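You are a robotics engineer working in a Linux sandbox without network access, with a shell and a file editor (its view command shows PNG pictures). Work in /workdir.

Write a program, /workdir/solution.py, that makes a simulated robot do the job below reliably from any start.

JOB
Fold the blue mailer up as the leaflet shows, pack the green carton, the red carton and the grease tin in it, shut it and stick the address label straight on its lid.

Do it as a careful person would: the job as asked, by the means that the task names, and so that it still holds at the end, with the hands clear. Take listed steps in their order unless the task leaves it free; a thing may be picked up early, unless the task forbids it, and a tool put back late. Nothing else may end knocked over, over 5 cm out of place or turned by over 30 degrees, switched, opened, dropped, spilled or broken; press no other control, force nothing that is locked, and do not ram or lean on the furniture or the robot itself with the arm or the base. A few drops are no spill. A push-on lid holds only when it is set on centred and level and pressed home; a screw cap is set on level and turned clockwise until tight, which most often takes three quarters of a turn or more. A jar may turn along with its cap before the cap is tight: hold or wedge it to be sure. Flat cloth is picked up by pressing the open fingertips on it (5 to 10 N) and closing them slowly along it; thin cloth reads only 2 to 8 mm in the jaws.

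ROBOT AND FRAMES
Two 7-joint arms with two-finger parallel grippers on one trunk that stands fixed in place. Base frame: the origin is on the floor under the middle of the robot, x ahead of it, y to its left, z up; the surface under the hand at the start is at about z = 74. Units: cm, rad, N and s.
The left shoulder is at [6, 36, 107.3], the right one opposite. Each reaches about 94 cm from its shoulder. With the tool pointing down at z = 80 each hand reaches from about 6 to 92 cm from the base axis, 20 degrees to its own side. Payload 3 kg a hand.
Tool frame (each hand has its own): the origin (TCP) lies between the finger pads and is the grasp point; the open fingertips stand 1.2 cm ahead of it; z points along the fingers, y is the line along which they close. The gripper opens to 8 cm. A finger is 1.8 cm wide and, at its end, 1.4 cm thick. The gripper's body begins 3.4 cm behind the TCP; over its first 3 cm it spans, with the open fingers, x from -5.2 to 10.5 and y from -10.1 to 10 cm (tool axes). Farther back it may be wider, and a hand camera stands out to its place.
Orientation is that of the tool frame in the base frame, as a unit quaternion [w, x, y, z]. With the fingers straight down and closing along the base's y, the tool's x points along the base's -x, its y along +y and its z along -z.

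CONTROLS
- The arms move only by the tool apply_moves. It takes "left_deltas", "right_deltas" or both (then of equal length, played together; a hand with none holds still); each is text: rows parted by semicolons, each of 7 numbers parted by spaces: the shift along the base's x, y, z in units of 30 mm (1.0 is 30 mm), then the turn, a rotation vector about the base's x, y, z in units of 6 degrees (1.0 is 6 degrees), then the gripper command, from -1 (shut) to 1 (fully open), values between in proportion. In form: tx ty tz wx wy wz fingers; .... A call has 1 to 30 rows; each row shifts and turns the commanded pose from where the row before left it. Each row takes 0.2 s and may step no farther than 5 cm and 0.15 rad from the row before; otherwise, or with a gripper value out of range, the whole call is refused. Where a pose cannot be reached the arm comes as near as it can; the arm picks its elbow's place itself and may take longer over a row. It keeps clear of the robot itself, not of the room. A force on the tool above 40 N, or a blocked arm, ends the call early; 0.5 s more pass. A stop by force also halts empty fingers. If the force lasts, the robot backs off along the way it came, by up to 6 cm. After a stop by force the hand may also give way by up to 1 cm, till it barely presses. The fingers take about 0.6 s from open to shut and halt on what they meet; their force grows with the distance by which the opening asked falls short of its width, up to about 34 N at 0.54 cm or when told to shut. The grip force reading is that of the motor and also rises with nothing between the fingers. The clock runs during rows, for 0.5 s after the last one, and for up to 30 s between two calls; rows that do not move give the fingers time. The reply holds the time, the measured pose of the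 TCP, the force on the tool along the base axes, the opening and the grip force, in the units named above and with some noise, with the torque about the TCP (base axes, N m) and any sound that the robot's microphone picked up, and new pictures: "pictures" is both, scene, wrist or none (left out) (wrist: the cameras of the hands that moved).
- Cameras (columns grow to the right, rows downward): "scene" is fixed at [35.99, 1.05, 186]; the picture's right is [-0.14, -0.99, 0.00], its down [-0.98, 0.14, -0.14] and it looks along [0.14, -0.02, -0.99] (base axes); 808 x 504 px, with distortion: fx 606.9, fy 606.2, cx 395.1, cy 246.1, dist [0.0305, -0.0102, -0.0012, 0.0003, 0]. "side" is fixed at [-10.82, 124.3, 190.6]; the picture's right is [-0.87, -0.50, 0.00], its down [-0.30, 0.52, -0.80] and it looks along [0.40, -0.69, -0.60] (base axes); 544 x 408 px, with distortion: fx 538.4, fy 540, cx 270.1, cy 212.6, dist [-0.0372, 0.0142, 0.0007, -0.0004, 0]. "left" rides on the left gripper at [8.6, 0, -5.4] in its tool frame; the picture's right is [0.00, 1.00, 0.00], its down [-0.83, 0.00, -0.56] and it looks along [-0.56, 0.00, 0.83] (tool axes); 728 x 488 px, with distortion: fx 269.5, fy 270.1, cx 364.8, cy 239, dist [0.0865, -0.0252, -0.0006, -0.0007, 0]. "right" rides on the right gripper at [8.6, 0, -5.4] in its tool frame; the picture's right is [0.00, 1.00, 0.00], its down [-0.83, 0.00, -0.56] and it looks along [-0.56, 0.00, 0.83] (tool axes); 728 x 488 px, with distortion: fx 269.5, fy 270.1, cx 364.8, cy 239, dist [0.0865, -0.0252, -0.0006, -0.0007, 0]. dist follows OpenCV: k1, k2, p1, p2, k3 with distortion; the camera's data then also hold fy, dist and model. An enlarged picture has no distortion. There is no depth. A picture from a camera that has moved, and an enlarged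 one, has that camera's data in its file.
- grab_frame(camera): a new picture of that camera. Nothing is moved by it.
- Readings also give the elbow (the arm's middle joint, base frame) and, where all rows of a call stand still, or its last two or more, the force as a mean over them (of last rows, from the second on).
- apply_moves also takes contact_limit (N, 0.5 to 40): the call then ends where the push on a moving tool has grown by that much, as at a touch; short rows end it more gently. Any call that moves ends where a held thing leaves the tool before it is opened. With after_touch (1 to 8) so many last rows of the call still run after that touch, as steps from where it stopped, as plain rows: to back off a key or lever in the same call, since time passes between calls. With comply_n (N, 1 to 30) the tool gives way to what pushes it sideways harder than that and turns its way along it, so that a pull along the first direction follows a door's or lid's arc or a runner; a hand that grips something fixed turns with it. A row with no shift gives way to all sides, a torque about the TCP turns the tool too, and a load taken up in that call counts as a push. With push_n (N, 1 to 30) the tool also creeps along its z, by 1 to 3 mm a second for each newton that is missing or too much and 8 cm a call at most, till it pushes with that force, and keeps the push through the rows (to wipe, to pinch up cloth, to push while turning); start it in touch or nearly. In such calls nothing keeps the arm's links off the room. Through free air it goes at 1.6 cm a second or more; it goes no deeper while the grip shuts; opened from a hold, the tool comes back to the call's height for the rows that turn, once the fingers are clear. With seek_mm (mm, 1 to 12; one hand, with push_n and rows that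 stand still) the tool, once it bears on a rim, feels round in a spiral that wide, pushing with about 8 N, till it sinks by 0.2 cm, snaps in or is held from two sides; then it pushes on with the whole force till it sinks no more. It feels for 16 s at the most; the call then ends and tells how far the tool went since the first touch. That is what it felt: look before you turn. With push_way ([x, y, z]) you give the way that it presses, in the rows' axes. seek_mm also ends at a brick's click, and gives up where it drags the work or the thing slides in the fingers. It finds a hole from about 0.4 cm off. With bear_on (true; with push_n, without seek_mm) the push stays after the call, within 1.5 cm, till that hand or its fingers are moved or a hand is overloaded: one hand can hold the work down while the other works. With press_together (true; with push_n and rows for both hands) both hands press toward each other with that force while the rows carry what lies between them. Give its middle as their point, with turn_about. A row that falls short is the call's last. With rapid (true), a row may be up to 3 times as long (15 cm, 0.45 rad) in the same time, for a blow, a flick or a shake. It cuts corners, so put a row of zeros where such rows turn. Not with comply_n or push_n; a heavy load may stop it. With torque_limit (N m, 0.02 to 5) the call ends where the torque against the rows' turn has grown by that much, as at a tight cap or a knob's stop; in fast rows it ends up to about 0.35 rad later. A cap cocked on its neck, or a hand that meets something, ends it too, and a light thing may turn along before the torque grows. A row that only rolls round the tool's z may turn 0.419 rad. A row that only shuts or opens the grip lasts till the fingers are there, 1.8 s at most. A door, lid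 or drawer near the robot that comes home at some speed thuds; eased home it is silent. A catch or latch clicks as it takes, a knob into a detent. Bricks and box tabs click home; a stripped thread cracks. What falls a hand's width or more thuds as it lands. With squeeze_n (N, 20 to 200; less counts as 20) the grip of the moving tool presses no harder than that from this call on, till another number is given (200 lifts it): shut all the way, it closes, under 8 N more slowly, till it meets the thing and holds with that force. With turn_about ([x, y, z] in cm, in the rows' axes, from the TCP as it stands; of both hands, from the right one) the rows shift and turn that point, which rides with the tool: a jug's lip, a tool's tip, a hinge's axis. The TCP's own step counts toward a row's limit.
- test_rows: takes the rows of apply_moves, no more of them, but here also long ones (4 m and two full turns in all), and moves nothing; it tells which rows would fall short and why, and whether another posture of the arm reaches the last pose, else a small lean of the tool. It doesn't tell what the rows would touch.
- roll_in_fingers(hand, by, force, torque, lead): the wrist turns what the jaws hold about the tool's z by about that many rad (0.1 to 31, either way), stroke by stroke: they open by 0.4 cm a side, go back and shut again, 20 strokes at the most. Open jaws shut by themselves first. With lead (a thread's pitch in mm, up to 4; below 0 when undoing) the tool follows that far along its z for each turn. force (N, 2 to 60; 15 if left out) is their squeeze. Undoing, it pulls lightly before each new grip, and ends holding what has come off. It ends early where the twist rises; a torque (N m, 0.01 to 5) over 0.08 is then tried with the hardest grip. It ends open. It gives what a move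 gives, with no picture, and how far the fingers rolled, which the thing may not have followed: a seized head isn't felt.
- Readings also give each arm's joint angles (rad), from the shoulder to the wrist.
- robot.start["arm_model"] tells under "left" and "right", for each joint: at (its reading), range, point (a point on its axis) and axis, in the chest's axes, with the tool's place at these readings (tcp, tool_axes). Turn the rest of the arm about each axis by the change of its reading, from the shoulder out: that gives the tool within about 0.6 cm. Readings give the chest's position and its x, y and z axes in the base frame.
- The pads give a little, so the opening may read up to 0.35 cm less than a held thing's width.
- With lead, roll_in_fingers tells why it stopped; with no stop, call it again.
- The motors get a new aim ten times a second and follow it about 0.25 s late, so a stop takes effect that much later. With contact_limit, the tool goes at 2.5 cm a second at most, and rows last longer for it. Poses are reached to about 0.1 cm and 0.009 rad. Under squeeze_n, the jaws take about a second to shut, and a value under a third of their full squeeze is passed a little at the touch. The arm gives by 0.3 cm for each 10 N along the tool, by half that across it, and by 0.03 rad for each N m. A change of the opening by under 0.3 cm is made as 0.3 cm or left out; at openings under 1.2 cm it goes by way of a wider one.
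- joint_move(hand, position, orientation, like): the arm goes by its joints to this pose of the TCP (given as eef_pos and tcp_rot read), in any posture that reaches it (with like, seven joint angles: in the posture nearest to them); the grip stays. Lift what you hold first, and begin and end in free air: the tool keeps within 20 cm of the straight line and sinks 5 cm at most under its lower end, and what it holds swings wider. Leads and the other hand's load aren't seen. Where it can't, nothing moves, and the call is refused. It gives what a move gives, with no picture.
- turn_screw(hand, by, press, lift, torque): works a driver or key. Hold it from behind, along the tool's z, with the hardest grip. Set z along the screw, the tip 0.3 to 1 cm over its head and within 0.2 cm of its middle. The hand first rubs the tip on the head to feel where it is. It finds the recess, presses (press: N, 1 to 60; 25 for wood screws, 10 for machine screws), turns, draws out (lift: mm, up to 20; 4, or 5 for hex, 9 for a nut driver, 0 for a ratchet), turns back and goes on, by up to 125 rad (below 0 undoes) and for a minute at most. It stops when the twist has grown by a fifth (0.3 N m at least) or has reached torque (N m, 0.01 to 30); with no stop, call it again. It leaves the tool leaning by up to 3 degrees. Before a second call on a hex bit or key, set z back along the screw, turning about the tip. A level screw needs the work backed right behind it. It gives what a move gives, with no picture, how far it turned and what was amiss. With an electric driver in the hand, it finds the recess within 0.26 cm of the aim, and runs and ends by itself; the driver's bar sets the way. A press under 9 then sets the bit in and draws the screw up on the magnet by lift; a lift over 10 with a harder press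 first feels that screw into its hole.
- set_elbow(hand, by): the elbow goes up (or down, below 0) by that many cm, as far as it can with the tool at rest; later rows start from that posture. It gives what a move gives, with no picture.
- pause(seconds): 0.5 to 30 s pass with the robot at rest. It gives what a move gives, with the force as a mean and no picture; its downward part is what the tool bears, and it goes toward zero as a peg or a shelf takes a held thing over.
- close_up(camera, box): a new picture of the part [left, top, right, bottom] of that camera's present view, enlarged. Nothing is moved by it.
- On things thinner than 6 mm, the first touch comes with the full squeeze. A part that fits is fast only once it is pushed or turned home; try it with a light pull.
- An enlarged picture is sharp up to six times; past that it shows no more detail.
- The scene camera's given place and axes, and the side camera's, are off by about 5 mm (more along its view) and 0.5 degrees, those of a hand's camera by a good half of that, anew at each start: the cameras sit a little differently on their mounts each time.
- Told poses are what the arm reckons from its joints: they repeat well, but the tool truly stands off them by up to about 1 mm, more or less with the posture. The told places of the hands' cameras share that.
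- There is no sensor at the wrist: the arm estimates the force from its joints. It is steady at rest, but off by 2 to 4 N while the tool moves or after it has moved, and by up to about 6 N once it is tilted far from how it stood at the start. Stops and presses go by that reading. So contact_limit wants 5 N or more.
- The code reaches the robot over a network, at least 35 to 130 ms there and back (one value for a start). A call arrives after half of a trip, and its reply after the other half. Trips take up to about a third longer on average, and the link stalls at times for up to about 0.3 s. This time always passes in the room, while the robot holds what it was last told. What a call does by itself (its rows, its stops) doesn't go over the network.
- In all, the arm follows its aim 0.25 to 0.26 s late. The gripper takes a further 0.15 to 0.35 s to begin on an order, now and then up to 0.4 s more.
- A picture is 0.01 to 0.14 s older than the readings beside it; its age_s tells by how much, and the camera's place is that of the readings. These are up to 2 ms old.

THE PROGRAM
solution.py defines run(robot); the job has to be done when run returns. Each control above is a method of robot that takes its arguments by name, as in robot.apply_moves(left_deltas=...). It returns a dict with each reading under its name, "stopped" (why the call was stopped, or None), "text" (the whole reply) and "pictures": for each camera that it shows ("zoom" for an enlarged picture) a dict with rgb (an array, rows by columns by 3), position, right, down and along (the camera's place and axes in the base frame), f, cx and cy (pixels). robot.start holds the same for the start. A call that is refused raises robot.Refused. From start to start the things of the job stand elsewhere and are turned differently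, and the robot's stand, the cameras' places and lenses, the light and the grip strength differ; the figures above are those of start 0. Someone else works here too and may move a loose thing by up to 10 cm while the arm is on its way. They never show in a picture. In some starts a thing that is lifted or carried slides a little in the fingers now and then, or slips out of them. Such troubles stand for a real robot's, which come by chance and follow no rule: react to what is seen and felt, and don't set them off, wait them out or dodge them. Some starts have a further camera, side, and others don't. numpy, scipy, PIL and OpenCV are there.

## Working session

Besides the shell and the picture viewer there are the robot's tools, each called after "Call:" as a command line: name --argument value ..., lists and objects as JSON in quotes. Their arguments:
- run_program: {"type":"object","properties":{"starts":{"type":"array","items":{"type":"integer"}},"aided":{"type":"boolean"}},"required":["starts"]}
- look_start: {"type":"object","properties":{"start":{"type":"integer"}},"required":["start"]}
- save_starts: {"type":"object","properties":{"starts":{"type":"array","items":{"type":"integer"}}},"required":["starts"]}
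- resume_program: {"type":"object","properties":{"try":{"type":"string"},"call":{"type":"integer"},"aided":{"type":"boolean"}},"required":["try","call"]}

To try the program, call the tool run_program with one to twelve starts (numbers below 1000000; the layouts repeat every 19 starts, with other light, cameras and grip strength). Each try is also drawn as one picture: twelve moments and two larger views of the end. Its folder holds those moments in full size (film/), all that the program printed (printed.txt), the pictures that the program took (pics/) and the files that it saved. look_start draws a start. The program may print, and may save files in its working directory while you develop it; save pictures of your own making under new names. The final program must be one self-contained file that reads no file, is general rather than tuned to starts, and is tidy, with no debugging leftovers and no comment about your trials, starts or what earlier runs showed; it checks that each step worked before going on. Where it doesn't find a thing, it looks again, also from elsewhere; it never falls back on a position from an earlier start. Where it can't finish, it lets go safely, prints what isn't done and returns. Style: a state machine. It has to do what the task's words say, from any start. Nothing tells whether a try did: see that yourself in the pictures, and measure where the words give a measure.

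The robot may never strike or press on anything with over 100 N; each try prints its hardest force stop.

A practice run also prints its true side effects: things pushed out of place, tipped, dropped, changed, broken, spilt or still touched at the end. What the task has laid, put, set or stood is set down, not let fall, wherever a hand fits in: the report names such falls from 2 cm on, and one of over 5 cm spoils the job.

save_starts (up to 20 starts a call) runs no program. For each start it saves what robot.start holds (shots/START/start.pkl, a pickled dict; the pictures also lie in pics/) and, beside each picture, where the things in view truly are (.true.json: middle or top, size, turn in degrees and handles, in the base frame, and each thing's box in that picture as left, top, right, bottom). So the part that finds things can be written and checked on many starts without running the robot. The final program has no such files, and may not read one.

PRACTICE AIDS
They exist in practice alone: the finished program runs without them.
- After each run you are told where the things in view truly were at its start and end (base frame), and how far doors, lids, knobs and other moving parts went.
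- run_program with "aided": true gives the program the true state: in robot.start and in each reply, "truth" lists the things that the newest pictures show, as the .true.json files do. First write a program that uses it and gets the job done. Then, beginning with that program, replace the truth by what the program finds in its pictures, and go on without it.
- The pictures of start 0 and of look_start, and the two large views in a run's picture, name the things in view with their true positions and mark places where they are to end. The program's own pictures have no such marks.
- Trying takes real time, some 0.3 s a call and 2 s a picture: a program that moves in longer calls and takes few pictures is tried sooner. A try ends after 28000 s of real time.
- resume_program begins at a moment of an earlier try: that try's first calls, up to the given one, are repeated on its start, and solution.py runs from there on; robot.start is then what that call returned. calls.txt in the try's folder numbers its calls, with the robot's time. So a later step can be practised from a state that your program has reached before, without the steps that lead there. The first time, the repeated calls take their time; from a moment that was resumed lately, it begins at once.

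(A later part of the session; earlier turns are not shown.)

View /workdir/runs/130_start82/film.png

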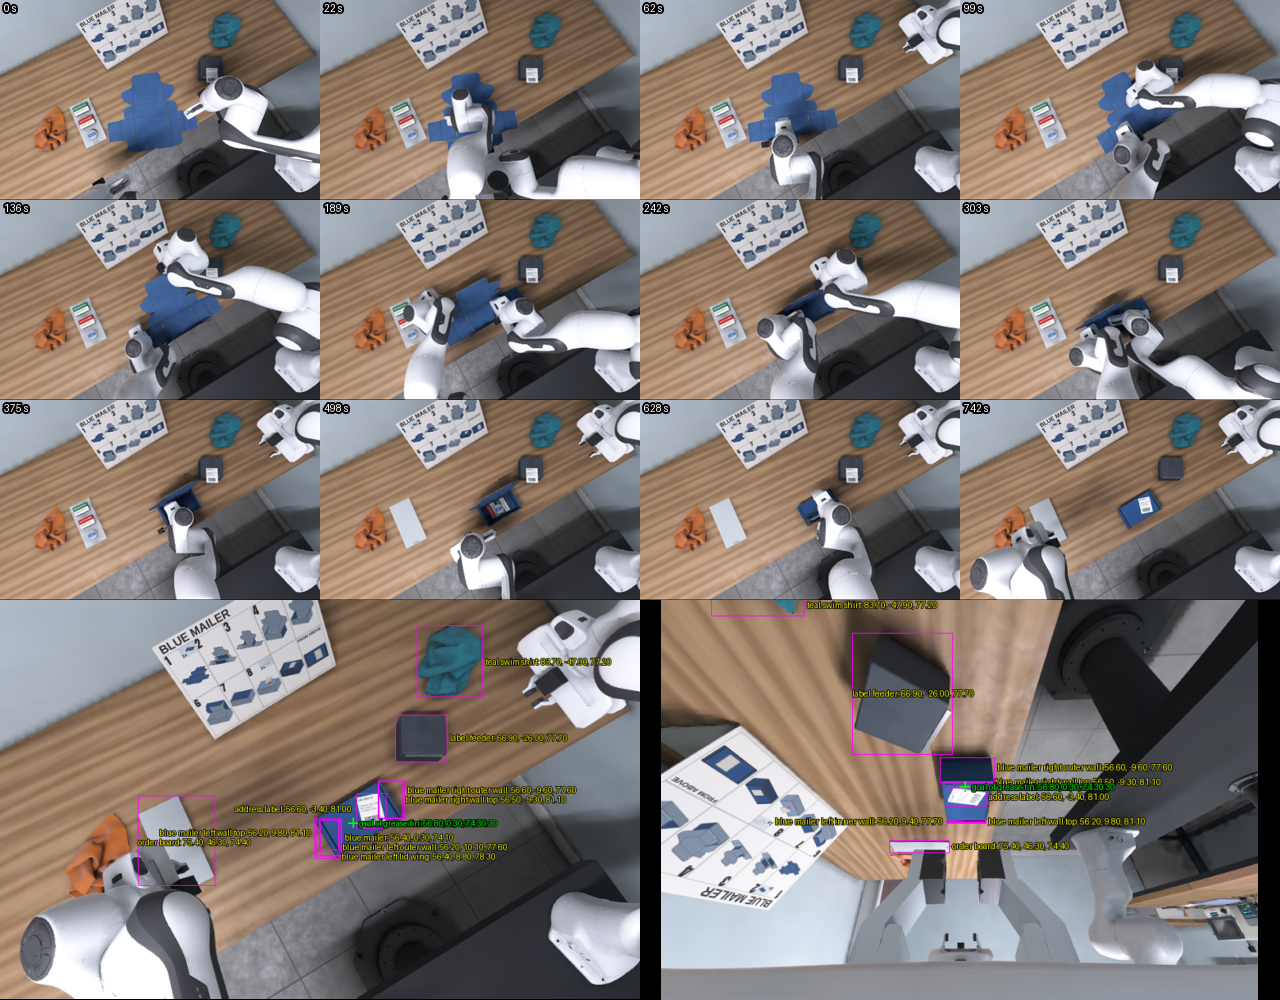

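```bash
cd /workdir && ls runs/130_start82/ runs/130_start82/film; sed -n 322,348p runs/130_start82/calls.txt; ls runs/130_start82/pics | grep png | tail -40 | tr '\n' ' '; cat dev/res.py; cat dev/f/90_dev.py
```

```text
runs/130_start82/:
calls.txt
film
film.png
pics
printed.txt
solution.py

runs/130_start82/film:
00_0s.png
01_22s.png
02_62s.png
03_99s.png
04_136s.png
05_189s.png
06_242s.png
07_303s.png
08_375s.png
09_498s.png
10_628s.png
11_742s.png
322 654.2 s apply_moves
323 656.7 s apply_moves
324 656.8 s close_up
325 656.9 s grab_frame
326 657.0 s grab_frame
327 657.5 s close_up
328 657.6 s grab_frame
329 657.6 s grab_frame
330 660.2 s apply_moves
331 660.3 s close_up
332 660.4 s grab_frame
333 662.9 s apply_moves
334 662.9 s close_up
335 663.0 s grab_frame
336 668.8 s apply_moves
337 670.3 s apply_moves
338 671.5 s apply_moves
339 673.5 s apply_moves
340 676.2 s apply_moves
341 677.0 s apply_moves
342 677.0 s close_up
343 677.1 s grab_frame
344 677.2 s grab_frame
345 680.5 s apply_moves
346 683.6 s apply_moves
347 683.6 s close_up
348 683.7 s grab_frame
359_left.png 360_right.png 365_zoom.png 366_left.png 367_right.png 368_zoom.png 369_left.png 370_right.png 372_zoom.png 373_right.png 376_zoom.png 377_right.png 384_zoom.png 385_left.png 386_right.png 389_zoom.png 390_left.png 391_right.png 393_left.png 396_zoom.png 397_left.png 398_right.png 406_zoom.png 407_left.png 408_right.png 409_zoom.png 410_left.png 411_right.png 413_zoom.png 414_left.png 415_right.png 419_zoom.png 420_left.png 421_right.png 427_zoom.png 428_left.png 429_right.png 430_zoom.png 431_left.png 432_right.png # usage: res.py RUN CALL [custom.py] [STOP=state] : builds a dev solution that resumes the job
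import sys, json, subprocess, re
run, call = sys.argv[1], int(sys.argv[2])
custom = next((a for a in sys.argv[3:] if a.endswith('.py')), None)
stop = next((a[5:] for a in sys.argv[3:] if a.startswith('STOP=')), None)
first = next((a[6:] for a in sys.argv[3:] if a.startswith('STATE=')), None)
L = open(f'/workdir/{run}/log.txt').read().split('\n')
cal = next(l for l in L if l.startswith('CAL'))[4:]
i = cal.index('} [') + 1
st = [json.loads(l[6:]) for l in L if l.startswith('STATE')]
st = [s for s in st if s['call'] <= call][-1]
code = f'''
_CAMS, _B, _S = json.loads({cal[:i]!r}), json.loads({cal[i:]!r}), json.loads({json.dumps(st)!r})
STOP = {stop!r}
def _survey(self):
    e = self.eyes
    for n, c in _CAMS.items(): e.cameras[n].cast, e.cameras[n].mount = c[0], vec(*c[1:])
    e.overhead = e.view('scene'); e.table = grid(_B[0] - 4, _B[1], -62, 66, 0, 0.25)
    self.bench = Bench(_B[0], _B[1], Frame(*_B[2]), Thing(vec(*_B[3]), _B[4]))
    self.mailer = Frame(*_S['mailer'])
    for k in 'folds hoped to_do side squeezes lean interrupted'.split(): setattr(self, k, _S[k])
    self.arms.clicks = _S.get('clicks', 0)
    self.places = {{k: vec(*v) for k, v in _S['places'].items()}}
    self.arms.held = {{k: Hold(*v) for k, v in _S['held'].items()}}
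    for h in HANDS:
        if self.arms.opening(h) < .4: self.arms.aim[h] = self.arms.aim[h].using(0)
        elif h in self.arms.held: self.arms.aim[h] = self.arms.aim[h].using(4.3)
    log('CAL', json.dumps(_CAMS), json.dumps(_B))
    if 'custom' in globals():
        r = custom(self)
        if not r: raise Halt
        return r
    return {first or st['state']!r}
Job.survey = _survey
_init = Arms.__init__
def _i(self, robot):
    robot.start.update(robot.pause(seconds=0.5)); _init(self, robot)
Arms.__init__ = _i
def snap(job, name, cams=('scene', 'left', 'right'), r=16):
    from PIL import Image
    for c in cams:
        v = job.eyes.close_view(job.mailer.to_base((0, 0, 5)), r) if c == 'scene' else job.eyes.view(c) if c != 'side' else View(job.arms.call('grab_frame', camera='side')['pictures']['side'], Camera())
        Image.fromarray(v.rgb.astype('uint8')).save(f'{{name}}_{{c}}.png')
'''
if custom: code += open(custom).read()
open('/workdir/dev/f/92_res.py', 'w').write(code)
subprocess.run(['/workdir/dev/mk.sh', '90_dev.py', '91_truth.py', '92_res.py'])
print(st['state'], st['call'], st['mailer'])


# ================= dev only
import sys, json, time, traceback
np.set_printoptions(precision=2, suppress=True, linewidth=200)
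LOG = open('log.txt', 'w')
REC = open('looks.jsonl', 'w')
def log(*a):
    print(*a, file=LOG); LOG.flush()
def where():
    f = sys._getframe(); n = []
    while f:
        if f.f_code.co_name in Job.__dict__ and f.f_code.co_name not in ('go', 'run'): n.append('%s:%d' % (f.f_code.co_name, f.f_lineno))
        f = f.f_back
    return '<'.join(n)
TR = {}; ALL = {}; NC = [0]; PICS = []
def absorb(r):
    for t in r.get('truth') or []: TR[t['name']] = t; ALL[t['name']] = t
_call = Arms.call
def call(self, control, **k):
    try: r = _call(self, control, **k)
    except Trouble as e:
        log('REFUSED', e); NC[0] += 1; raise
    NC[0] += 1
    if control in ('grab_frame', 'close_up'):
        absorb(r); PICS.append((NC[0], k['camera'], control == 'close_up')); return r
    hs = [h for h in HANDS if h + '_deltas' in k or k.get('hand') == h]
    ex = [l for l in r['text'].split('\n') if not l.startswith(('left_', 'right_', 'chest', 'clock', 'stopped', 'stops so far')) and 'joints allow' not in l and l.strip()]
    log('#%d t=%.0f %s' % (NC[0], r['clock'], where().split('<')[0] if control == 'apply_moves' else control),
        *['| %s e%.2f F%d,%d,%d o%.2f el%d,%d' % (h[0], np.linalg.norm(vec(*r[h + '_eef_pos']) - self.aim[h].p), *np.round(r[h + '_force']), r[h + '_opening'], *r[h + '_elbow'][:2]) for h in hs],
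        (r['stopped'] or '')[:95], *[e[-110:] for e in ex])
    return r
Arms.call = call
ROWS = open('rows.jsonl', 'w')
_play = Arms.play
def play(self, rows, **k):
    for h, ps in rows.items():
        ROWS.write(json.dumps(dict(h=h, n=NC[0] + 1, w=where().replace('<run', ''), q=self.now[h + '_joint angles'], P=[[*p.p.round(2), *rotvec(p.R).round(2)] for p in ps])) + '\n')
    ROWS.flush(); return _play(self, rows, **k)
Arms.play = play
_str = Arms.straighten
def straighten(self, hand):
    j = vec(*self.now[hand + '_joint angles']); _str(self, hand); log('   straighten', hand, j, vec(*self.now[hand + '_joint angles']))
Arms.straighten = straighten
NAMES = {'front': 'front wall', 'back': 'back wall', 'lid': 'lid', 'tuck': 'tuck flap'}
for e in END.values():
    NAMES.update({e + ' outer': e + ' outer wall', e + ' top': e + ' wall top', e + ' inner': e + ' inner wall', e + ' front ear': e + ' front ear', e + ' back ear': e + ' back ear', e + ' wing': e + ' lid wing'})
SHORT = {n: ''.join(w[0].upper() if w in ('left', 'right', 'front', 'back') else w[0] if w != 'ear' else '' for w in n.split()) if n not in ('lid', 'tuck') else n for n in NAMES}
PIV = {'front': (0, -5.66), 'back': (0, 5.66), 'lid': (0, 12.59), 'tuck': (0, 23.53)}
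for sg, e in END.items():
    PIV.update({e + ' outer': (9.83 * sg, 0), e + ' top': (16.73 * sg, 0), e + ' inner': (17.41 * sg, 0), e + ' front ear': (9.48 * sg, -9.19), e + ' back ear': (9.48 * sg, 9.19), e + ' wing': (8.7 * sg, 17.9)})
def true_state(folds):
    got = {n: TR['blue mailer ' + m]['now'] for n, m in NAMES.items() if 'blue mailer ' + m in TR}
    full = dict(folds, **got); P = []; Q = []; W = []
    m = TR.get('blue mailer')
    if m: P.append((0, 0)); Q.append(m['centre'][:2]); W.append(1)
    for n in got:
        chain = []; p = PANELS[n].parent
        while p != 'floor': chain.append(p); p = PANELS[p].parent
        w = 1 if all(c in got for c in chain) else .15
        if n in ('tuck', 'left wing', 'right wing') and w < 1: continue
        P.append(on_panel(n, full, *PIV[n], .15)[:2]); Q.append(TR['blue mailer ' + NAMES[n]]['pivot'][:2]); W.append(w)
    if not P: return None, got
    P, Q, W = np.array(P, float), np.array(Q, float), np.array(W)[:, None]
    pm, qm = (P * W).sum(0) / W.sum(), (Q * W).sum(0) / W.sum(); a, c = (P - pm) * W, Q - qm
    s_, c_ = (a[:, 0] * c[:, 1] - a[:, 1] * c[:, 0]).sum(), (a * c).sum()
    if m: s_ += 30 * sin(m['yaw']); c_ += 30 * cos(m['yaw'])
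    if 'lid' in got: ax = TR['blue mailer lid']['axis']; s_ += 60 * ax[1]; c_ += 60 * ax[0]
    yaw = np.degrees(np.arctan2(s_, c_)); o = qm - rot_z(yaw)[:2, :2] @ pm
    return Frame(o[0], o[1], yaw), got
def fr(F): return F and [round(float(v), 2) for v in (F.x, F.y, F.yaw)]
def record(kind, **k):
    REC.write(json.dumps(dict(kind=kind, where=where(), pics=list(PICS), truth=TR, **k)) + '\n'); REC.flush()
def fresh(): TR.clear(); PICS.clear()
def show(got): return ' '.join('%s=%.0f' % (SHORT[n], v) for n, v in got.items() if abs(v) > .9)
EDGES={0:28.5,1:25.5,2:38,3:24,4:29.5,5:29,6:43.5,7:34,8:40,9:29,10:40,11:25.5,12:39.5,13:39.5,14:34.5,15:39,16:34,17:34.5,18:40}
CENTRES=[(46.0,2.7),(43.3,-1),(50.7,-6.4),(35.5,7.5),(41.6,-3.1),(46.9,9.5),(56.3,16.5),(51,11.7),(56.4,8.1),(46,3.1),(56.6,-2.1),(38,4.2),(55.1,-4.8),(52.3,-2),(51.8,-2.1),(58.1,-3),(47.3,5.5),(46.3,6.4),(51.8,-6.1)]
REAR=[50.5,51,54,55,51.5,49,53.5,50.5,52.5,50.5,50,50.5,53.5,54,53.5,50,55,55,53.5]
def tframe(n): t = ALL[n]; return Frame(*t['centre'][:2], t['yaw'])
```

```bash
cd /workdir && cat dev/f/00_head.py dev/f/10_arms.py
```

```text
"""Folds a roll-end mailer, packs two cartons and a tin in it, shuts it and labels its lid.

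Lengths are in cm and angles in degrees. The mailer's own frame has its origin on the table under
the middle of the floor panel, u along the floor's long side, v toward the lid and z up.
"""
import re
from collections import Counter, namedtuple
from contextlib import suppress
from functools import cached_property

import cv2
import numpy as np
from scipy.spatial.transform import Rotation

TABLE = 74.0
HANDS = ('left', 'right')


class Trouble(Exception):
    """A step did not go as planned."""


class Blocked(Trouble):
    """A hand has run into something."""


class OutOfReach(Trouble):
    """An arm cannot follow its path."""


# ---------------------------------------------------------------- geometry

def vec(*values):
    return np.array(values, float)


def sin(angle):
    return np.sin(np.radians(angle))


def cos(angle):
    return np.cos(np.radians(angle))


def wrap(angle, low=-180.0, span=360.0):
    return (angle - low) % span + low


def rot(vector):
    """The rotation matrix of a rotation vector in degrees."""
    return cv2.Rodrigues(np.radians(vec(*vector)))[0]


def rotvec(R):
    return np.degrees(Rotation.from_matrix(R).as_rotvec())


def rot_x(angle):
    return rot((angle, 0, 0))


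def rot_y(angle):
    return rot((0, angle, 0))


def rot_z(angle):
    return rot((0, 0, angle))


def rise(height):
    return vec(0, 0, height)


TIP = 1.28          # how far the fingertips stand ahead of the TCP
FINGER = 1.45       # a finger's thickness


class Pose(namedtuple('Pose', 'p R jaws rows', defaults=(1,))):
    """A waypoint: the TCP's place and axes, the opening, and the least number of rows to get there."""

    def shifted(self, du=0.0, dv=0.0, dz=0.0, **changes):
        return self._replace(p=self.p + vec(du, dv, dz), **changes)

    def turned(self, Q, about):
        return self._replace(p=vec(*about) + Q @ (self.p - about), R=Q @ self.R)

    def using(self, jaws, rows=1):
        return self._replace(jaws=jaws, rows=rows)


def tool(azimuth, lean=0.0, roll=0.0):
    """Fingers down, with the hand camera toward the azimuth (0 is +u, 90 is +v).

    The hand leans toward its camera by lean, and toward the azimuth plus 90 by roll.
    """
    return rot_z(azimuth) @ rot_x(-roll) @ rot_y(lean) @ np.diag([1.0, -1.0, -1.0])


def leaning(azimuth, outward, forward):
    """Like tool, but leaning toward +u and toward -v."""
    return rot((forward, outward, 0)) @ tool(azimuth)


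def tips_at(point, R, jaws, rows=1, corner=(0, 0, TIP)):
    """The pose that puts this corner of the fingers (tool axes) at the point."""
    return Pose(vec(*point) - R @ corner, R, jaws, rows)


class Frame:
    """The frame of a thing on the table.

    With side -1 it is mirrored in u and the hands swap parts, so one routine serves both ends of
    the mailer: the hand named work is on the side of +u, the hand named aid on the other.
    """

    def __init__(self, x, y, yaw, side=1):
        self.x, self.y, self.yaw, self.side = x, y, yaw, side
        self.origin = vec(x, y, TABLE)
        self.R = rot_z(yaw) @ np.diag([side, 1, 1])
        self.aid, self.work = HANDS[::side]

    def facing(self, side):
        return Frame(self.x, self.y, self.yaw, side)

    def to_base(self, points):
        return self.origin + np.asarray(points, float) @ self.R.T

    def from_base(self, points):
        return (np.asarray(points, float) - self.origin) @ self.R

    def place(self, pose):
        return pose._replace(p=self.to_base(pose.p), R=self.R @ pose.R @ np.diag([1, self.side, 1]))

    def take(self, pose):
        """The reverse of place."""
        return pose._replace(p=self.from_base(pose.p), R=self.R.T @ pose.R @ np.diag([1, self.side, 1]))

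    def offset_from(self, other, radius=10.0):
        """About how far a point at that radius has gone between the two frames."""
        turn = np.radians(abs(wrap(self.yaw - other.yaw)))
        return np.hypot(self.x - other.x, self.y - other.y) + radius * turn


# ---------------------------------------------------------------- the arms

DOWN = tool(180)
PARK = {'left': Pose(vec(58, 38, 108), tool(90, 22), None),
        'right': Pose(vec(58, -38, 108), tool(-90, 22), None)}
PARK_JOINTS = (-0.1, -0.05, -0.05, 2.12, 0.4, 1.17, -1.9)
MID_YAW = {'left': -75.0, 'right': 75.0}        # the middle of each wrist's range
FAST = dict(step=4.5, turn=8.0)


def split_turn(R, hand):
    """An orientation as a lean (two numbers) and a yaw inside the wrist's range."""
    axis = np.cross(rise(-1), R[:, 2])
    size = np.linalg.norm(axis)
    lean = axis / max(size, 1e-9) * np.degrees(np.arctan2(size, -R[2, 2]))
    Q = rot(-lean) @ R @ DOWN.T
    return vec(lean[0], lean[1], wrap(np.degrees(np.arctan2(Q[1, 0], Q[0, 0])), MID_YAW[hand] - 180))


def join_turn(parts):
    return rot((parts[0], parts[1], 0)) @ rot_z(parts[2]) @ DOWN


Hold = namedtuple('Hold', 'name least')         # what a hand holds, and the opening below which it is gone


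class Arms:
    """Plays paths of waypoints (base frame), keeps the newest readings and watches what the hands hold."""

    def __init__(self, robot):
        self.robot = robot
        self.now = dict(robot.start)
        self.aim = {hand: self.pose(hand) for hand in HANDS}
        self.held = {}
        self.clicks = 0

    def call(self, control, **args):
        try:
            reply = getattr(self.robot, control)(**args)
        except self.robot.Refused as refusal:
            raise Trouble(f'{control} was refused: {refusal}') from None
        self.now.update(reply)
        self.clicks += sum(line.count('click') for line in re.findall(r'heard:.*', reply['text']))
        for hand, hold in list(self.held.items()):
            if self.is_empty(hand, hold.least):
                del self.held[hand]
                raise Trouble(f'the {hold.name} has slipped out of the {hand} hand')
        return reply

    def is_empty(self, hand, least):
        """Whether the jaws read less than that, and still do so once the hand has come to rest."""
        if self.opening(hand) < least:
            self.now.update(self.robot.pause(seconds=0.5))
        return self.opening(hand) < least

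    def confirm_hold(self, hand, name, least, most):
        """Checks by the opening that the jaws have shut on the thing; it is watched till they open."""
        if self.is_empty(hand, least) or self.opening(hand) > most:
            raise Trouble(f'the {name} is not in the {hand} hand')
        self.held[hand] = Hold(name, least)

    def pose(self, hand):
        w, x, y, z = self.now[hand + '_tcp_rot']
        return Pose(vec(*self.now[hand + '_eef_pos']), Rotation.from_quat([x, y, z, w]).as_matrix(),
                    self.opening(hand))

    def tips(self, hand):
        pose = self.pose(hand)
        return pose.p + pose.R[:, 2] * TIP

    def opening(self, hand):
        return self.now[hand + '_opening']

    def force(self, hand):
        return vec(*self.now[hand + '_force'])

    def wait(self, seconds):
        self.call('pause', seconds=seconds)

    def move(self, paths, step=3.0, turn=6.9):
        """Plays the hands' paths together, waypoint by waypoint; raises Trouble if they are held up."""
        hitches = 0
        while any(paths.values()):
            rows = self.interpolate(paths, step, turn)
            reply = self.play({hand: poses[:30] for hand, poses in rows.items()})
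            stop, done = reply['stopped'] or '', 30
            short = re.search(r'\(row (\d+): [^;]*; short by ([\d.]+) cm', reply['text'])
            slid = re.search(r'row (\d+).*left the tool', stop)
            if stop or short or not all(self.on_aim(hand) for hand in rows):
                hitches += 1
                self.settle(rows)
                if slid:                                        # only a flap slid off a finger
                    done = int(slid.group(1))
                elif short and not stop and float(short.group(2)) < 3:      # skirt what is out of reach
                    done = int(short.group(1))
                elif stop:
                    raise Blocked(stop)
                elif short:
                    raise OutOfReach('a hand cannot reach its aim')
                else:
                    done = min(30, max(map(len, rows.values())) - 1)
                if hitches > 8:
                    raise OutOfReach('a hand does not get to its aim')
            paths = {hand: poses[done:] for hand, poses in rows.items()}

    def touch_down(self, hand, pose, step=0.15, limit=7.0):
        """Goes straight toward the pose till the hand, or what it holds, bears on something; gives what is left."""
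        rows = self.interpolate({hand: [pose]}, step, 3.0)
        if self.play({hand: rows[hand][:30]}, contact_limit=limit)['stopped']:
            self.settle([hand])
        return np.linalg.norm(self.aim[hand].p - pose.p)

    def play(self, rows, **limits):
        return self.call('apply_moves', **limits, **{
            hand + '_deltas': ';'.join(self.row(hand, pose) for pose in poses) for hand, poses in rows.items()})

    def settle(self, hands):
        """After a stop the robot goes on from where the hands are."""
        for hand in hands:
            self.aim[hand] = self.pose(hand)._replace(jaws=self.aim[hand].jaws)

    def on_aim(self, hand):
        miss = np.linalg.norm(self.pose(hand).p - self.aim[hand].p)
        return miss < 0.45 + 0.035 * np.linalg.norm(self.force(hand))

    def interpolate(self, paths, step, turn):
        rows = {hand: [self.aim[hand]] for hand in paths}
        for index in range(max(map(len, paths.values()))):
            legs, count = {}, 1
            for hand, path in paths.items():
                start, goal = rows[hand][-1], path[min(index, len(path) - 1)]
                first = split_turn(start.R, hand)
                change = split_turn(goal.R, hand) - first
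                swing = 20 * max(np.linalg.norm(rotvec(join_turn(first + change * (t + 0.05))
                                                       @ join_turn(first + change * t).T))
                                 for t in (0, 0.5, 0.95))
                count = max(count, np.linalg.norm(goal.p - start.p) / step, swing / turn,
                            goal.rows if index < len(path) else 1)
                legs[hand] = start, goal, first, change
            count = int(np.ceil(count - 0.01))
            for hand, (start, goal, first, change) in legs.items():
                jaws = start.jaws if goal.jaws is None else goal.jaws
                rows[hand] += [Pose(start.p + (goal.p - start.p) * t, join_turn(first + change * t), jaws)
                               for t in np.arange(1, count + 1) / count]
        return {hand: poses[1:] for hand, poses in rows.items()}

    def row(self, hand, pose):
        last = self.aim[hand]
        if pose.jaws > last.jaws + 0.1:
            self.held.pop(hand, None)
        shift, turn = np.round(pose.p - last.p, 2), np.round(rotvec(pose.R @ last.R.T), 2)
        self.aim[hand] = Pose(last.p + shift, rot(turn) @ last.R, pose.jaws)
        fingers = np.clip(pose.jaws / 4 - 1, -1, 1)
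        return ' '.join(f'{number:.5f}' for number in (*shift / 3, *turn / 6, fingers))

    def park(self):
        """Takes the hands up beside the work, their cameras on it and their elbows high."""
        with suppress(OutOfReach):
            self.move({hand: [PARK[hand]] for hand in HANDS}, **FAST)
        for hand in HANDS:
            if np.abs(vec(*self.now[hand + '_joint angles']) - PARK_JOINTS)[[1, 3, 4, 6]].max() > 0.07:
                self.straighten(hand)

    def straighten(self, hand):
        x, y, z, w = Rotation.from_matrix(PARK[hand].R).as_quat()
        self.call('joint_move', hand=hand, position=PARK[hand].p.tolist(), orientation=[w, x, y, z],
                  like=list(PARK_JOINTS))
        self.settle([hand])
```

```bash
cd /workdir && P=runs/130_start82/pics; python3 dev/mont.py v/m1.png 3 520 $P/372_zoom.png $P/376_zoom.png $P/377_right.png $P/384_zoom.png $P/386_right.png $P/389_zoom.png $P/390_left.png $P/393_left.png $P/396_zoom.png; grep -n "def label_pinch" -A48 dev/f/50_moves.py; grep -n "def label_frame" -A6 dev/f/*.py; grep -n "FEEDER" dev/f/*.py
```

```text
155:def label_pinch(u, v, z, pitch, lean, jaws, rows=3):
156-    """The fingers pitched toward +v, with the lower one's tip at (u, v, z), and leant in the plane of their pads."""
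157-    pose = tips_at((u, v, z), rot_x(90 - pitch) @ tool(0), jaws, rows, corner=(0, jaws / 2, TIP))
158-    return pose._replace(R=pose.R @ rot_y(-lean))
159-
160-
161-def label_laid(held, pitch):
162-    """The way of a hand that sets the label's far end on the lid and swings down round it; and its way off."""
163-    length, slope = LABEL_OUT + held.out + 4 - TIP, pitch + held.droop
164-    lowest = np.degrees(np.arcsin((FINGER * cos(pitch) + 0.25) / length))
165-    lay = []
166-    for share in (0, 0.35, 0.7, 1):
167-        angle = slope + share * (lowest - slope)
168-        chord = length * (1 - np.radians(slope - angle) ** 2 / 10) - 0.15 * share
169-        v, z = 4.1 - chord * cos(angle), RIM + chord * sin(angle)
170-        lay.append(label_pinch(LABEL_U - held.aside, v, z, pitch, held.lean, 0, 4))
171-    loose = label_pinch(LABEL_U - held.aside, v, z, pitch, held.lean, 1.5)
172-    return lay, [loose.using(1.5, 7)] + [loose.shifted(0, -back, back / 20) for back in (0.5, 1.2, 2.2, 4)]
173-
174-
175-def way_out(pose, frame):
176-    """From a pose in the base frame: there, back along the fingers till above the walls, then aside and up."""
177-    here = frame.take(pose)
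178-    clear = here.shifted(*(-np.clip(10.5 - here.p[2], 3, 8) * here.R[:, 2]), rows=3)
179-    aside = clear.shifted(np.clip(24 - clear.p[0], 0, 14), 3 * np.sign(clear.p[1] - 4), 10)
180-    return [frame.place(waypoint) for waypoint in (here, clear, aside)]
181-
182-
183-def frame_held(pose, grip, frame):
184-    """Where a thing that had that frame has gone with the hand, from the grip to the pose (base frame)."""
185-    turn = rotvec(pose.R @ grip.R.T)[2]
186-    return Frame(*(pose.p + rot_z(turn) @ (frame.origin - grip.p))[:2], frame.yaw + turn)
187-
188-
dev/f/40_bench.py:37:def label_frame(label):
dev/f/40_bench.py-38-    return Frame(*label.top[:2], wrap(label.yaw, -180, 180))
dev/f/40_bench.py-39-
dev/f/40_bench.py-40-
dev/f/40_bench.py-41-class Bench:
dev/f/40_bench.py-42-    """The free table: the x of its front edge and of the leaflet's foot, and what stands at its sides."""
dev/f/40_bench.py-43-
dev/f/32_eyes.py:181:BOARD_TOP, FEEDER_TOP = 0.8, 7.5
dev/f/34_eyes.py:148:        label = LABEL.find(views, self.table + rise(TABLE + FEEDER_TOP))
dev/f/60_job.py:554:        if not label or abs(label.top[2] - TABLE - FEEDER_TOP) > 1:
```

View /workdir/v/m1.png

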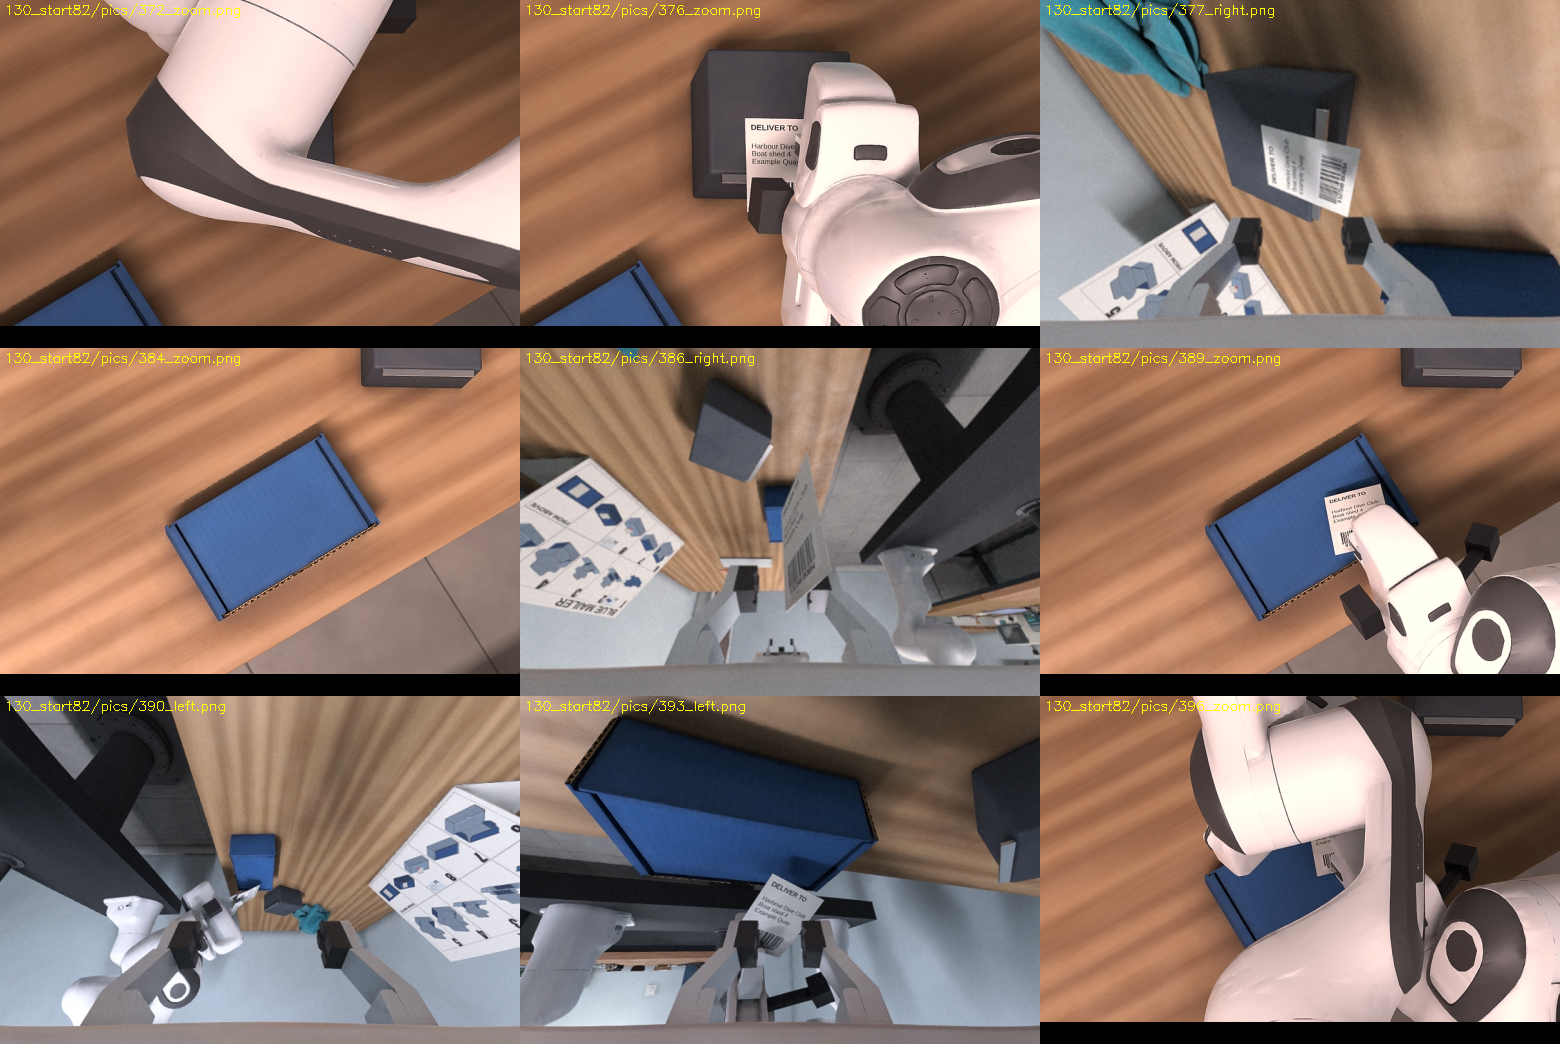

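```bash
cd /workdir && dev/mk.sh 90_dev.py 91_truth.py && grep -n "def find_held_label" -A42 dev/f/34_eyes.py; grep -n "LABEL_OUT\|Pinched" dev/f/*.py
```

```text
180:    def find_held_label(self, hand, watcher, planned):
181-        """How the label lies in that hand, as the other one sees it."""
182-        def place(x):
183-            lean, aside, out, droop, sag = x
184-            R = pose.R @ rot_y(lean)
185-            return (R @ rot_x(90 - droop))[None], (pose.p + R @ (aside, sag, LABEL_OUT + out))[None]
186-
187-        pose, views = self.arms.pose(hand), [self.view(watcher)]
188-        best = max((fit(LABEL, place, (planned.lean + turn, 0, out, planned.droop, 0.3), (12, 1, 1, 4, 0.15), views,
189-                        (1.2, 0.7, 0.4, 0.25, 0.15)) for out in (0, 1.2) for turn in (0, -18, 18)), key=Fit.merit)
190-        return Pinched(*best.x[:4]) if LABEL.is_clear(best) else planned
191-
192-
dev/f/34_eyes.py:8:LABEL_OUT = 3.6                                 # from the TCP to the middle of a label that is held as planned
dev/f/34_eyes.py:11:Pinched = namedtuple('Pinched', 'lean aside out droop')     # a held label: its turn, its middle's offset, its bend
dev/f/34_eyes.py:185:            return (R @ rot_x(90 - droop))[None], (pose.p + R @ (aside, sag, LABEL_OUT + out))[None]
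dev/f/34_eyes.py:190:        return Pinched(*best.x[:4]) if LABEL.is_clear(best) else planned
dev/f/50_moves.py:163:    length, slope = LABEL_OUT + held.out + 4 - TIP, pitch + held.droop
dev/f/60_job.py:587:        held, pitch = Pinched(self.lean, 0.0, 0.0, 5.0), 35 + 0.43 * self.lean
```

Call:
run_program --starts '[82,80]' --aided true

```text
start 82: the program ran to its end; ended at 772 s after 429 calls; force stops 1, the hardest at 40 N; side effects: none; picture: runs/131_start82/film.png
truly, at the start (base frame, cm): blue mailer middle [56.3, 16.5, 74.1], turned -111.0 degrees; green carton middle [83.4, 45.9, 75.6], turned -93.0 degrees; blue mailer inside top [56.7, 16.4, 74.3], turned -111.0 degrees; red carton middle [75.6, 46.3, 75.6], turned -93.0 degrees; grease tin middle [68.0, 46.6, 75.6], turned -93.0 degrees; address label middle [63.2, -23.8, 81.5], turned -121.0 degrees; blue mailer right inner wall middle [48.9, -2.9, 74.1], turned to 0.0 degrees (shut 90.0, open 0.0); blue mailer right wall top middle [50.2, 0.6, 74.1], turned to 0.0 degrees (shut 90.0, open 0.0); blue mailer right outer wall middle [51.6, 4.1, 74.1], turned to -0.0 degrees (shut 90.0, open 0.0); blue mailer left front ear middle [52.3, 30.9, 74.1], turned to -0.0 degrees (shut 90.0, open 0.0); blue mailer right back ear middle [60.4, 2.1, 74.1], turned to 0.0 degrees (shut 90.0, open 0.0); blue mailer right front ear middle [43.7, 8.5, 74.1], turned to -0.0 degrees (shut 90.0, open 0.0); blue mailer right lid wing middle [69.1, -0.5, 74.1], turned to 0.0 degrees (shut 90.0, open 0.0); blue mailer left inner wall middle [63.8, 35.9, 74.1], turned to 0.0 degrees (shut 90.0, open 0.0); blue mailer left wall top middle [62.5, 32.5, 74.1], turned to 0.0 degrees (shut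 90.0, open 0.0); blue mailer left outer wall middle [61.1, 28.9, 74.1], turned to -0.0 degrees (shut 90.0, open 0.0)
truly, at the end (base frame, cm): blue mailer middle [57.2, 0.3, 74.1], turned -89.0 degrees; green carton middle [58.0, -2.6, 75.1], turned 1.0 degrees; blue mailer inside top [57.6, 0.3, 74.3], turned -89.0 degrees; red carton middle [58.1, 3.3, 75.1], turned 1.0 degrees; grease tin middle [57.2, 0.2, 76.7], turned 89.0 degrees; address label middle [57.5, -1.7, 81.0], turned -89.0 degrees; label feeder middle [66.9, -26.0, 77.7], turned -121.0 degrees; order board middle [75.4, 46.3, 74.4], turned -93.0 degrees; blue mailer left wall top middle [57.1, 9.8, 81.0], turned to 92.3 degrees (shut 90.0, open 0.0); blue mailer right wall top middle [57.4, -9.2, 81.1], turned to 80.7 degrees (shut 90.0, open 0.0); teal swim shirt middle [83.7, -47.9, 77.2], its own corners (two of the hem, then the upper outer ends) [[91.6, -47.4, 74.1], [84.4, -48.3, 74.1], [78.8, -38.1, 74.1], [89.2, -55.6, 74.1]], the middle of its top edge [75.3, -45.7, 74.5], 21% lying open; blue mailer left outer wall middle [57.1, 10.1, 77.6], turned to 89.6 degrees (shut 90.0, open 0.0); blue mailer right outer wall middle [57.4, -9.6, 77.6], turned to 89.7 degrees (shut 90.0, open 0.0); blue mailer left back ear middle [60.1, 9.8, 77.4], turned to 89.5 degrees (shut 90.0, open 0.0); blue mailer left lid wing middle [57.2, 8.9, 78.3], turned to 92.9 degrees (shut 90.0, open 0.0); blue mailer left inner wall middle [57.1, 9.4, 77.6], turned to 87.1 degrees (shut 90.0, open 0.0)
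truly, parts that move: blue mailer right inner wall turns from 90 (shut) to 0 (open) degrees: 0 at the start, 0 to 111.6 on the way, 98.7 at the end; blue mailer right wall top turns from 90 (shut) to 0 (open) degrees: 0 at the start, 0 to 98.5 on the way, 80.7 at the end; blue mailer right outer wall turns from 90 (shut) to 0 (open) degrees: -0 at the start, -0 to 90.4 on the way, 89.7 at the end; blue mailer left front ear turns from 90 (shut) to 0 (open) degrees: -0 at the start, -24.7 to 132.1 on the way, 89.5 at the end; blue mailer right back ear turns from 90 (shut) to 0 (open) degrees: 0 at the start, -1.2 to 144.6 on the way, 89.5 at the end; blue mailer right front ear turns from 90 (shut) to 0 (open) degrees: -0 at the start, -24.7 to 134.1 on the way, 89.5 at the end; blue mailer right lid wing turns from 90 (shut) to 0 (open) degrees: 0 at the start, 0 to 160 on the way, 92.1 at the end; blue mailer left inner wall turns from 90 (shut) to 0 (open) degrees: 0 at the start, 0 to 109 on the way, 87.1 at the end
take_label: stopped in row 26 (right hand): the force on the tool passed its limit at 40 N (the readings are from after the stop); the commanded pose is now the measured one
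take_label: a hand does not get to its aim

start 80: the program ran to its end; ended at 754 s after 388 calls; force stops 0; side effects: none; picture: runs/131_start80/film.png
truly, at the start (base frame, cm): blue mailer middle [41.6, -3.1, 74.1], turned -74.0 degrees; green carton middle [48.9, 30.4, 75.6], turned 96.0 degrees; blue mailer inside top [42.0, -3.0, 74.3], turned -74.0 degrees; red carton middle [56.7, 31.3, 75.6], turned 96.0 degrees; grease tin middle [64.2, 32.1, 75.6], turned 96.0 degrees; address label middle [45.9, -39.7, 81.5], turned -90.0 degrees; blue mailer right back ear middle [53.6, -12.1, 74.1], turned to 0.0 degrees (shut 90.0, open 0.0); order board middle [56.9, 31.3, 74.4], turned 96.0 degrees; blue mailer right outer wall middle [45.4, -15.8, 74.1], turned to -0.0 degrees (shut 90.0, open 0.0); blue mailer right lid wing middle [62.1, -8.8, 74.1], turned to 0.0 degrees (shut 90.0, open 0.0); blue mailer right wall top middle [46.5, -19.5, 74.1], turned to 0.0 degrees (shut 90.0, open 0.0); blue mailer right inner wall middle [47.5, -23.0, 74.1], turned to 0.0 degrees (shut 90.0, open 0.0); blue mailer back wall middle [50.4, -0.5, 74.1], turned to -0.0 degrees (shut 90.0, open 0.0); blue mailer lid middle [59.0, 2.0, 74.1], turned to -0.0 degrees (shut 90.0, open 0.0); blue mailer right front ear middle [36.4, -17.1, 74.1], turned to -0.0 degrees (shut 90.0, open 0.0); blue mailer left lid wing middle [55.8, 12.8, 74.1], turned to 0.0 degrees (shut 90.0, open 0.0)
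truly, at the end (base frame, cm): blue mailer middle [57.5, 0.2, 74.1], turned -87.0 degrees; green carton middle [58.3, -2.8, 75.1], turned -177.0 degrees; blue mailer inside top [57.9, 0.2, 74.3], turned -87.0 degrees; red carton middle [57.9, 3.2, 75.1], turned -176.0 degrees; grease tin middle [57.1, 0.1, 76.7], turned -81.0 degrees; address label middle [57.8, -1.8, 81.0], turned -83.0 degrees; label feeder middle [50.2, -39.8, 77.7], turned -90.0 degrees; order board middle [56.9, 31.3, 74.4], turned 96.0 degrees; orange towel middle [64.7, 51.0, 75.9], its own corners [[61.8, 46.2, 74.3], [56.1, 54.6, 74.3], [59.7, 55.9, 78.0], [77.1, 42.6, 74.3]], 36% lying open; blue mailer left wall top middle [57.0, 9.7, 81.1], turned to 89.2 degrees (shut 90.0, open 0.0); blue mailer right wall top middle [58.0, -9.4, 81.0], turned to 92.3 degrees (shut 90.0, open 0.0); teal swim shirt middle [68.7, -62.9, 77.2], its own corners (two of the hem, then the upper outer ends) [[76.6, -62.4, 74.1], [69.4, -63.3, 74.1], [63.8, -53.1, 74.1], [74.2, -70.6, 74.1]], the middle of its top edge [60.3, -60.7, 74.5], 21% lying open; blue mailer left outer wall middle [56.9, 10.0, 77.6], turned to 89.6 degrees (shut 90.0, open 0.0); blue mailer right outer wall middle [58.0, -9.7, 77.6], turned to 89.6 degrees (shut 90.0, open 0.0); blue mailer left back ear middle [60.0, 9.8, 77.4], turned to 89.5 degrees (shut 90.0, open 0.0); blue mailer left lid wing middle [57.2, 8.7, 78.3], turned to 93.7 degrees (shut 90.0, open 0.0)
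truly, parts that move: blue mailer right back ear turns from 90 (shut) to 0 (open) degrees: 0 at the start, -1.2 to 145.9 on the way, 89.5 at the end; blue mailer right outer wall turns from 90 (shut) to 0 (open) degrees: -0 at the start, -0 to 90.4 on the way, 89.6 at the end; blue mailer right lid wing turns from 90 (shut) to 0 (open) degrees: 0 at the start, 0 to 157.8 on the way, 91.2 at the end; blue mailer right wall top turns from 90 (shut) to 0 (open) degrees: 0 at the start, 0 to 98.7 on the way, 92.3 at the end; blue mailer right inner wall turns from 90 (shut) to 0 (open) degrees: 0 at the start, 0 to 106.1 on the way, 87.1 at the end; blue mailer back wall turns from 90 (shut) to 0 (open) degrees: -0 at the start, -0 to 91.1 on the way, 90.9 at the end; blue mailer lid turns from 90 (shut) to 0 (open) degrees: -0 at the start, -2.3 to 91.5 on the way, 91.5 at the end; blue mailer right front ear turns from 90 (shut) to 0 (open) degrees: -0 at the start, -27.9 to 134.6 on the way, 89.5 at the end
```

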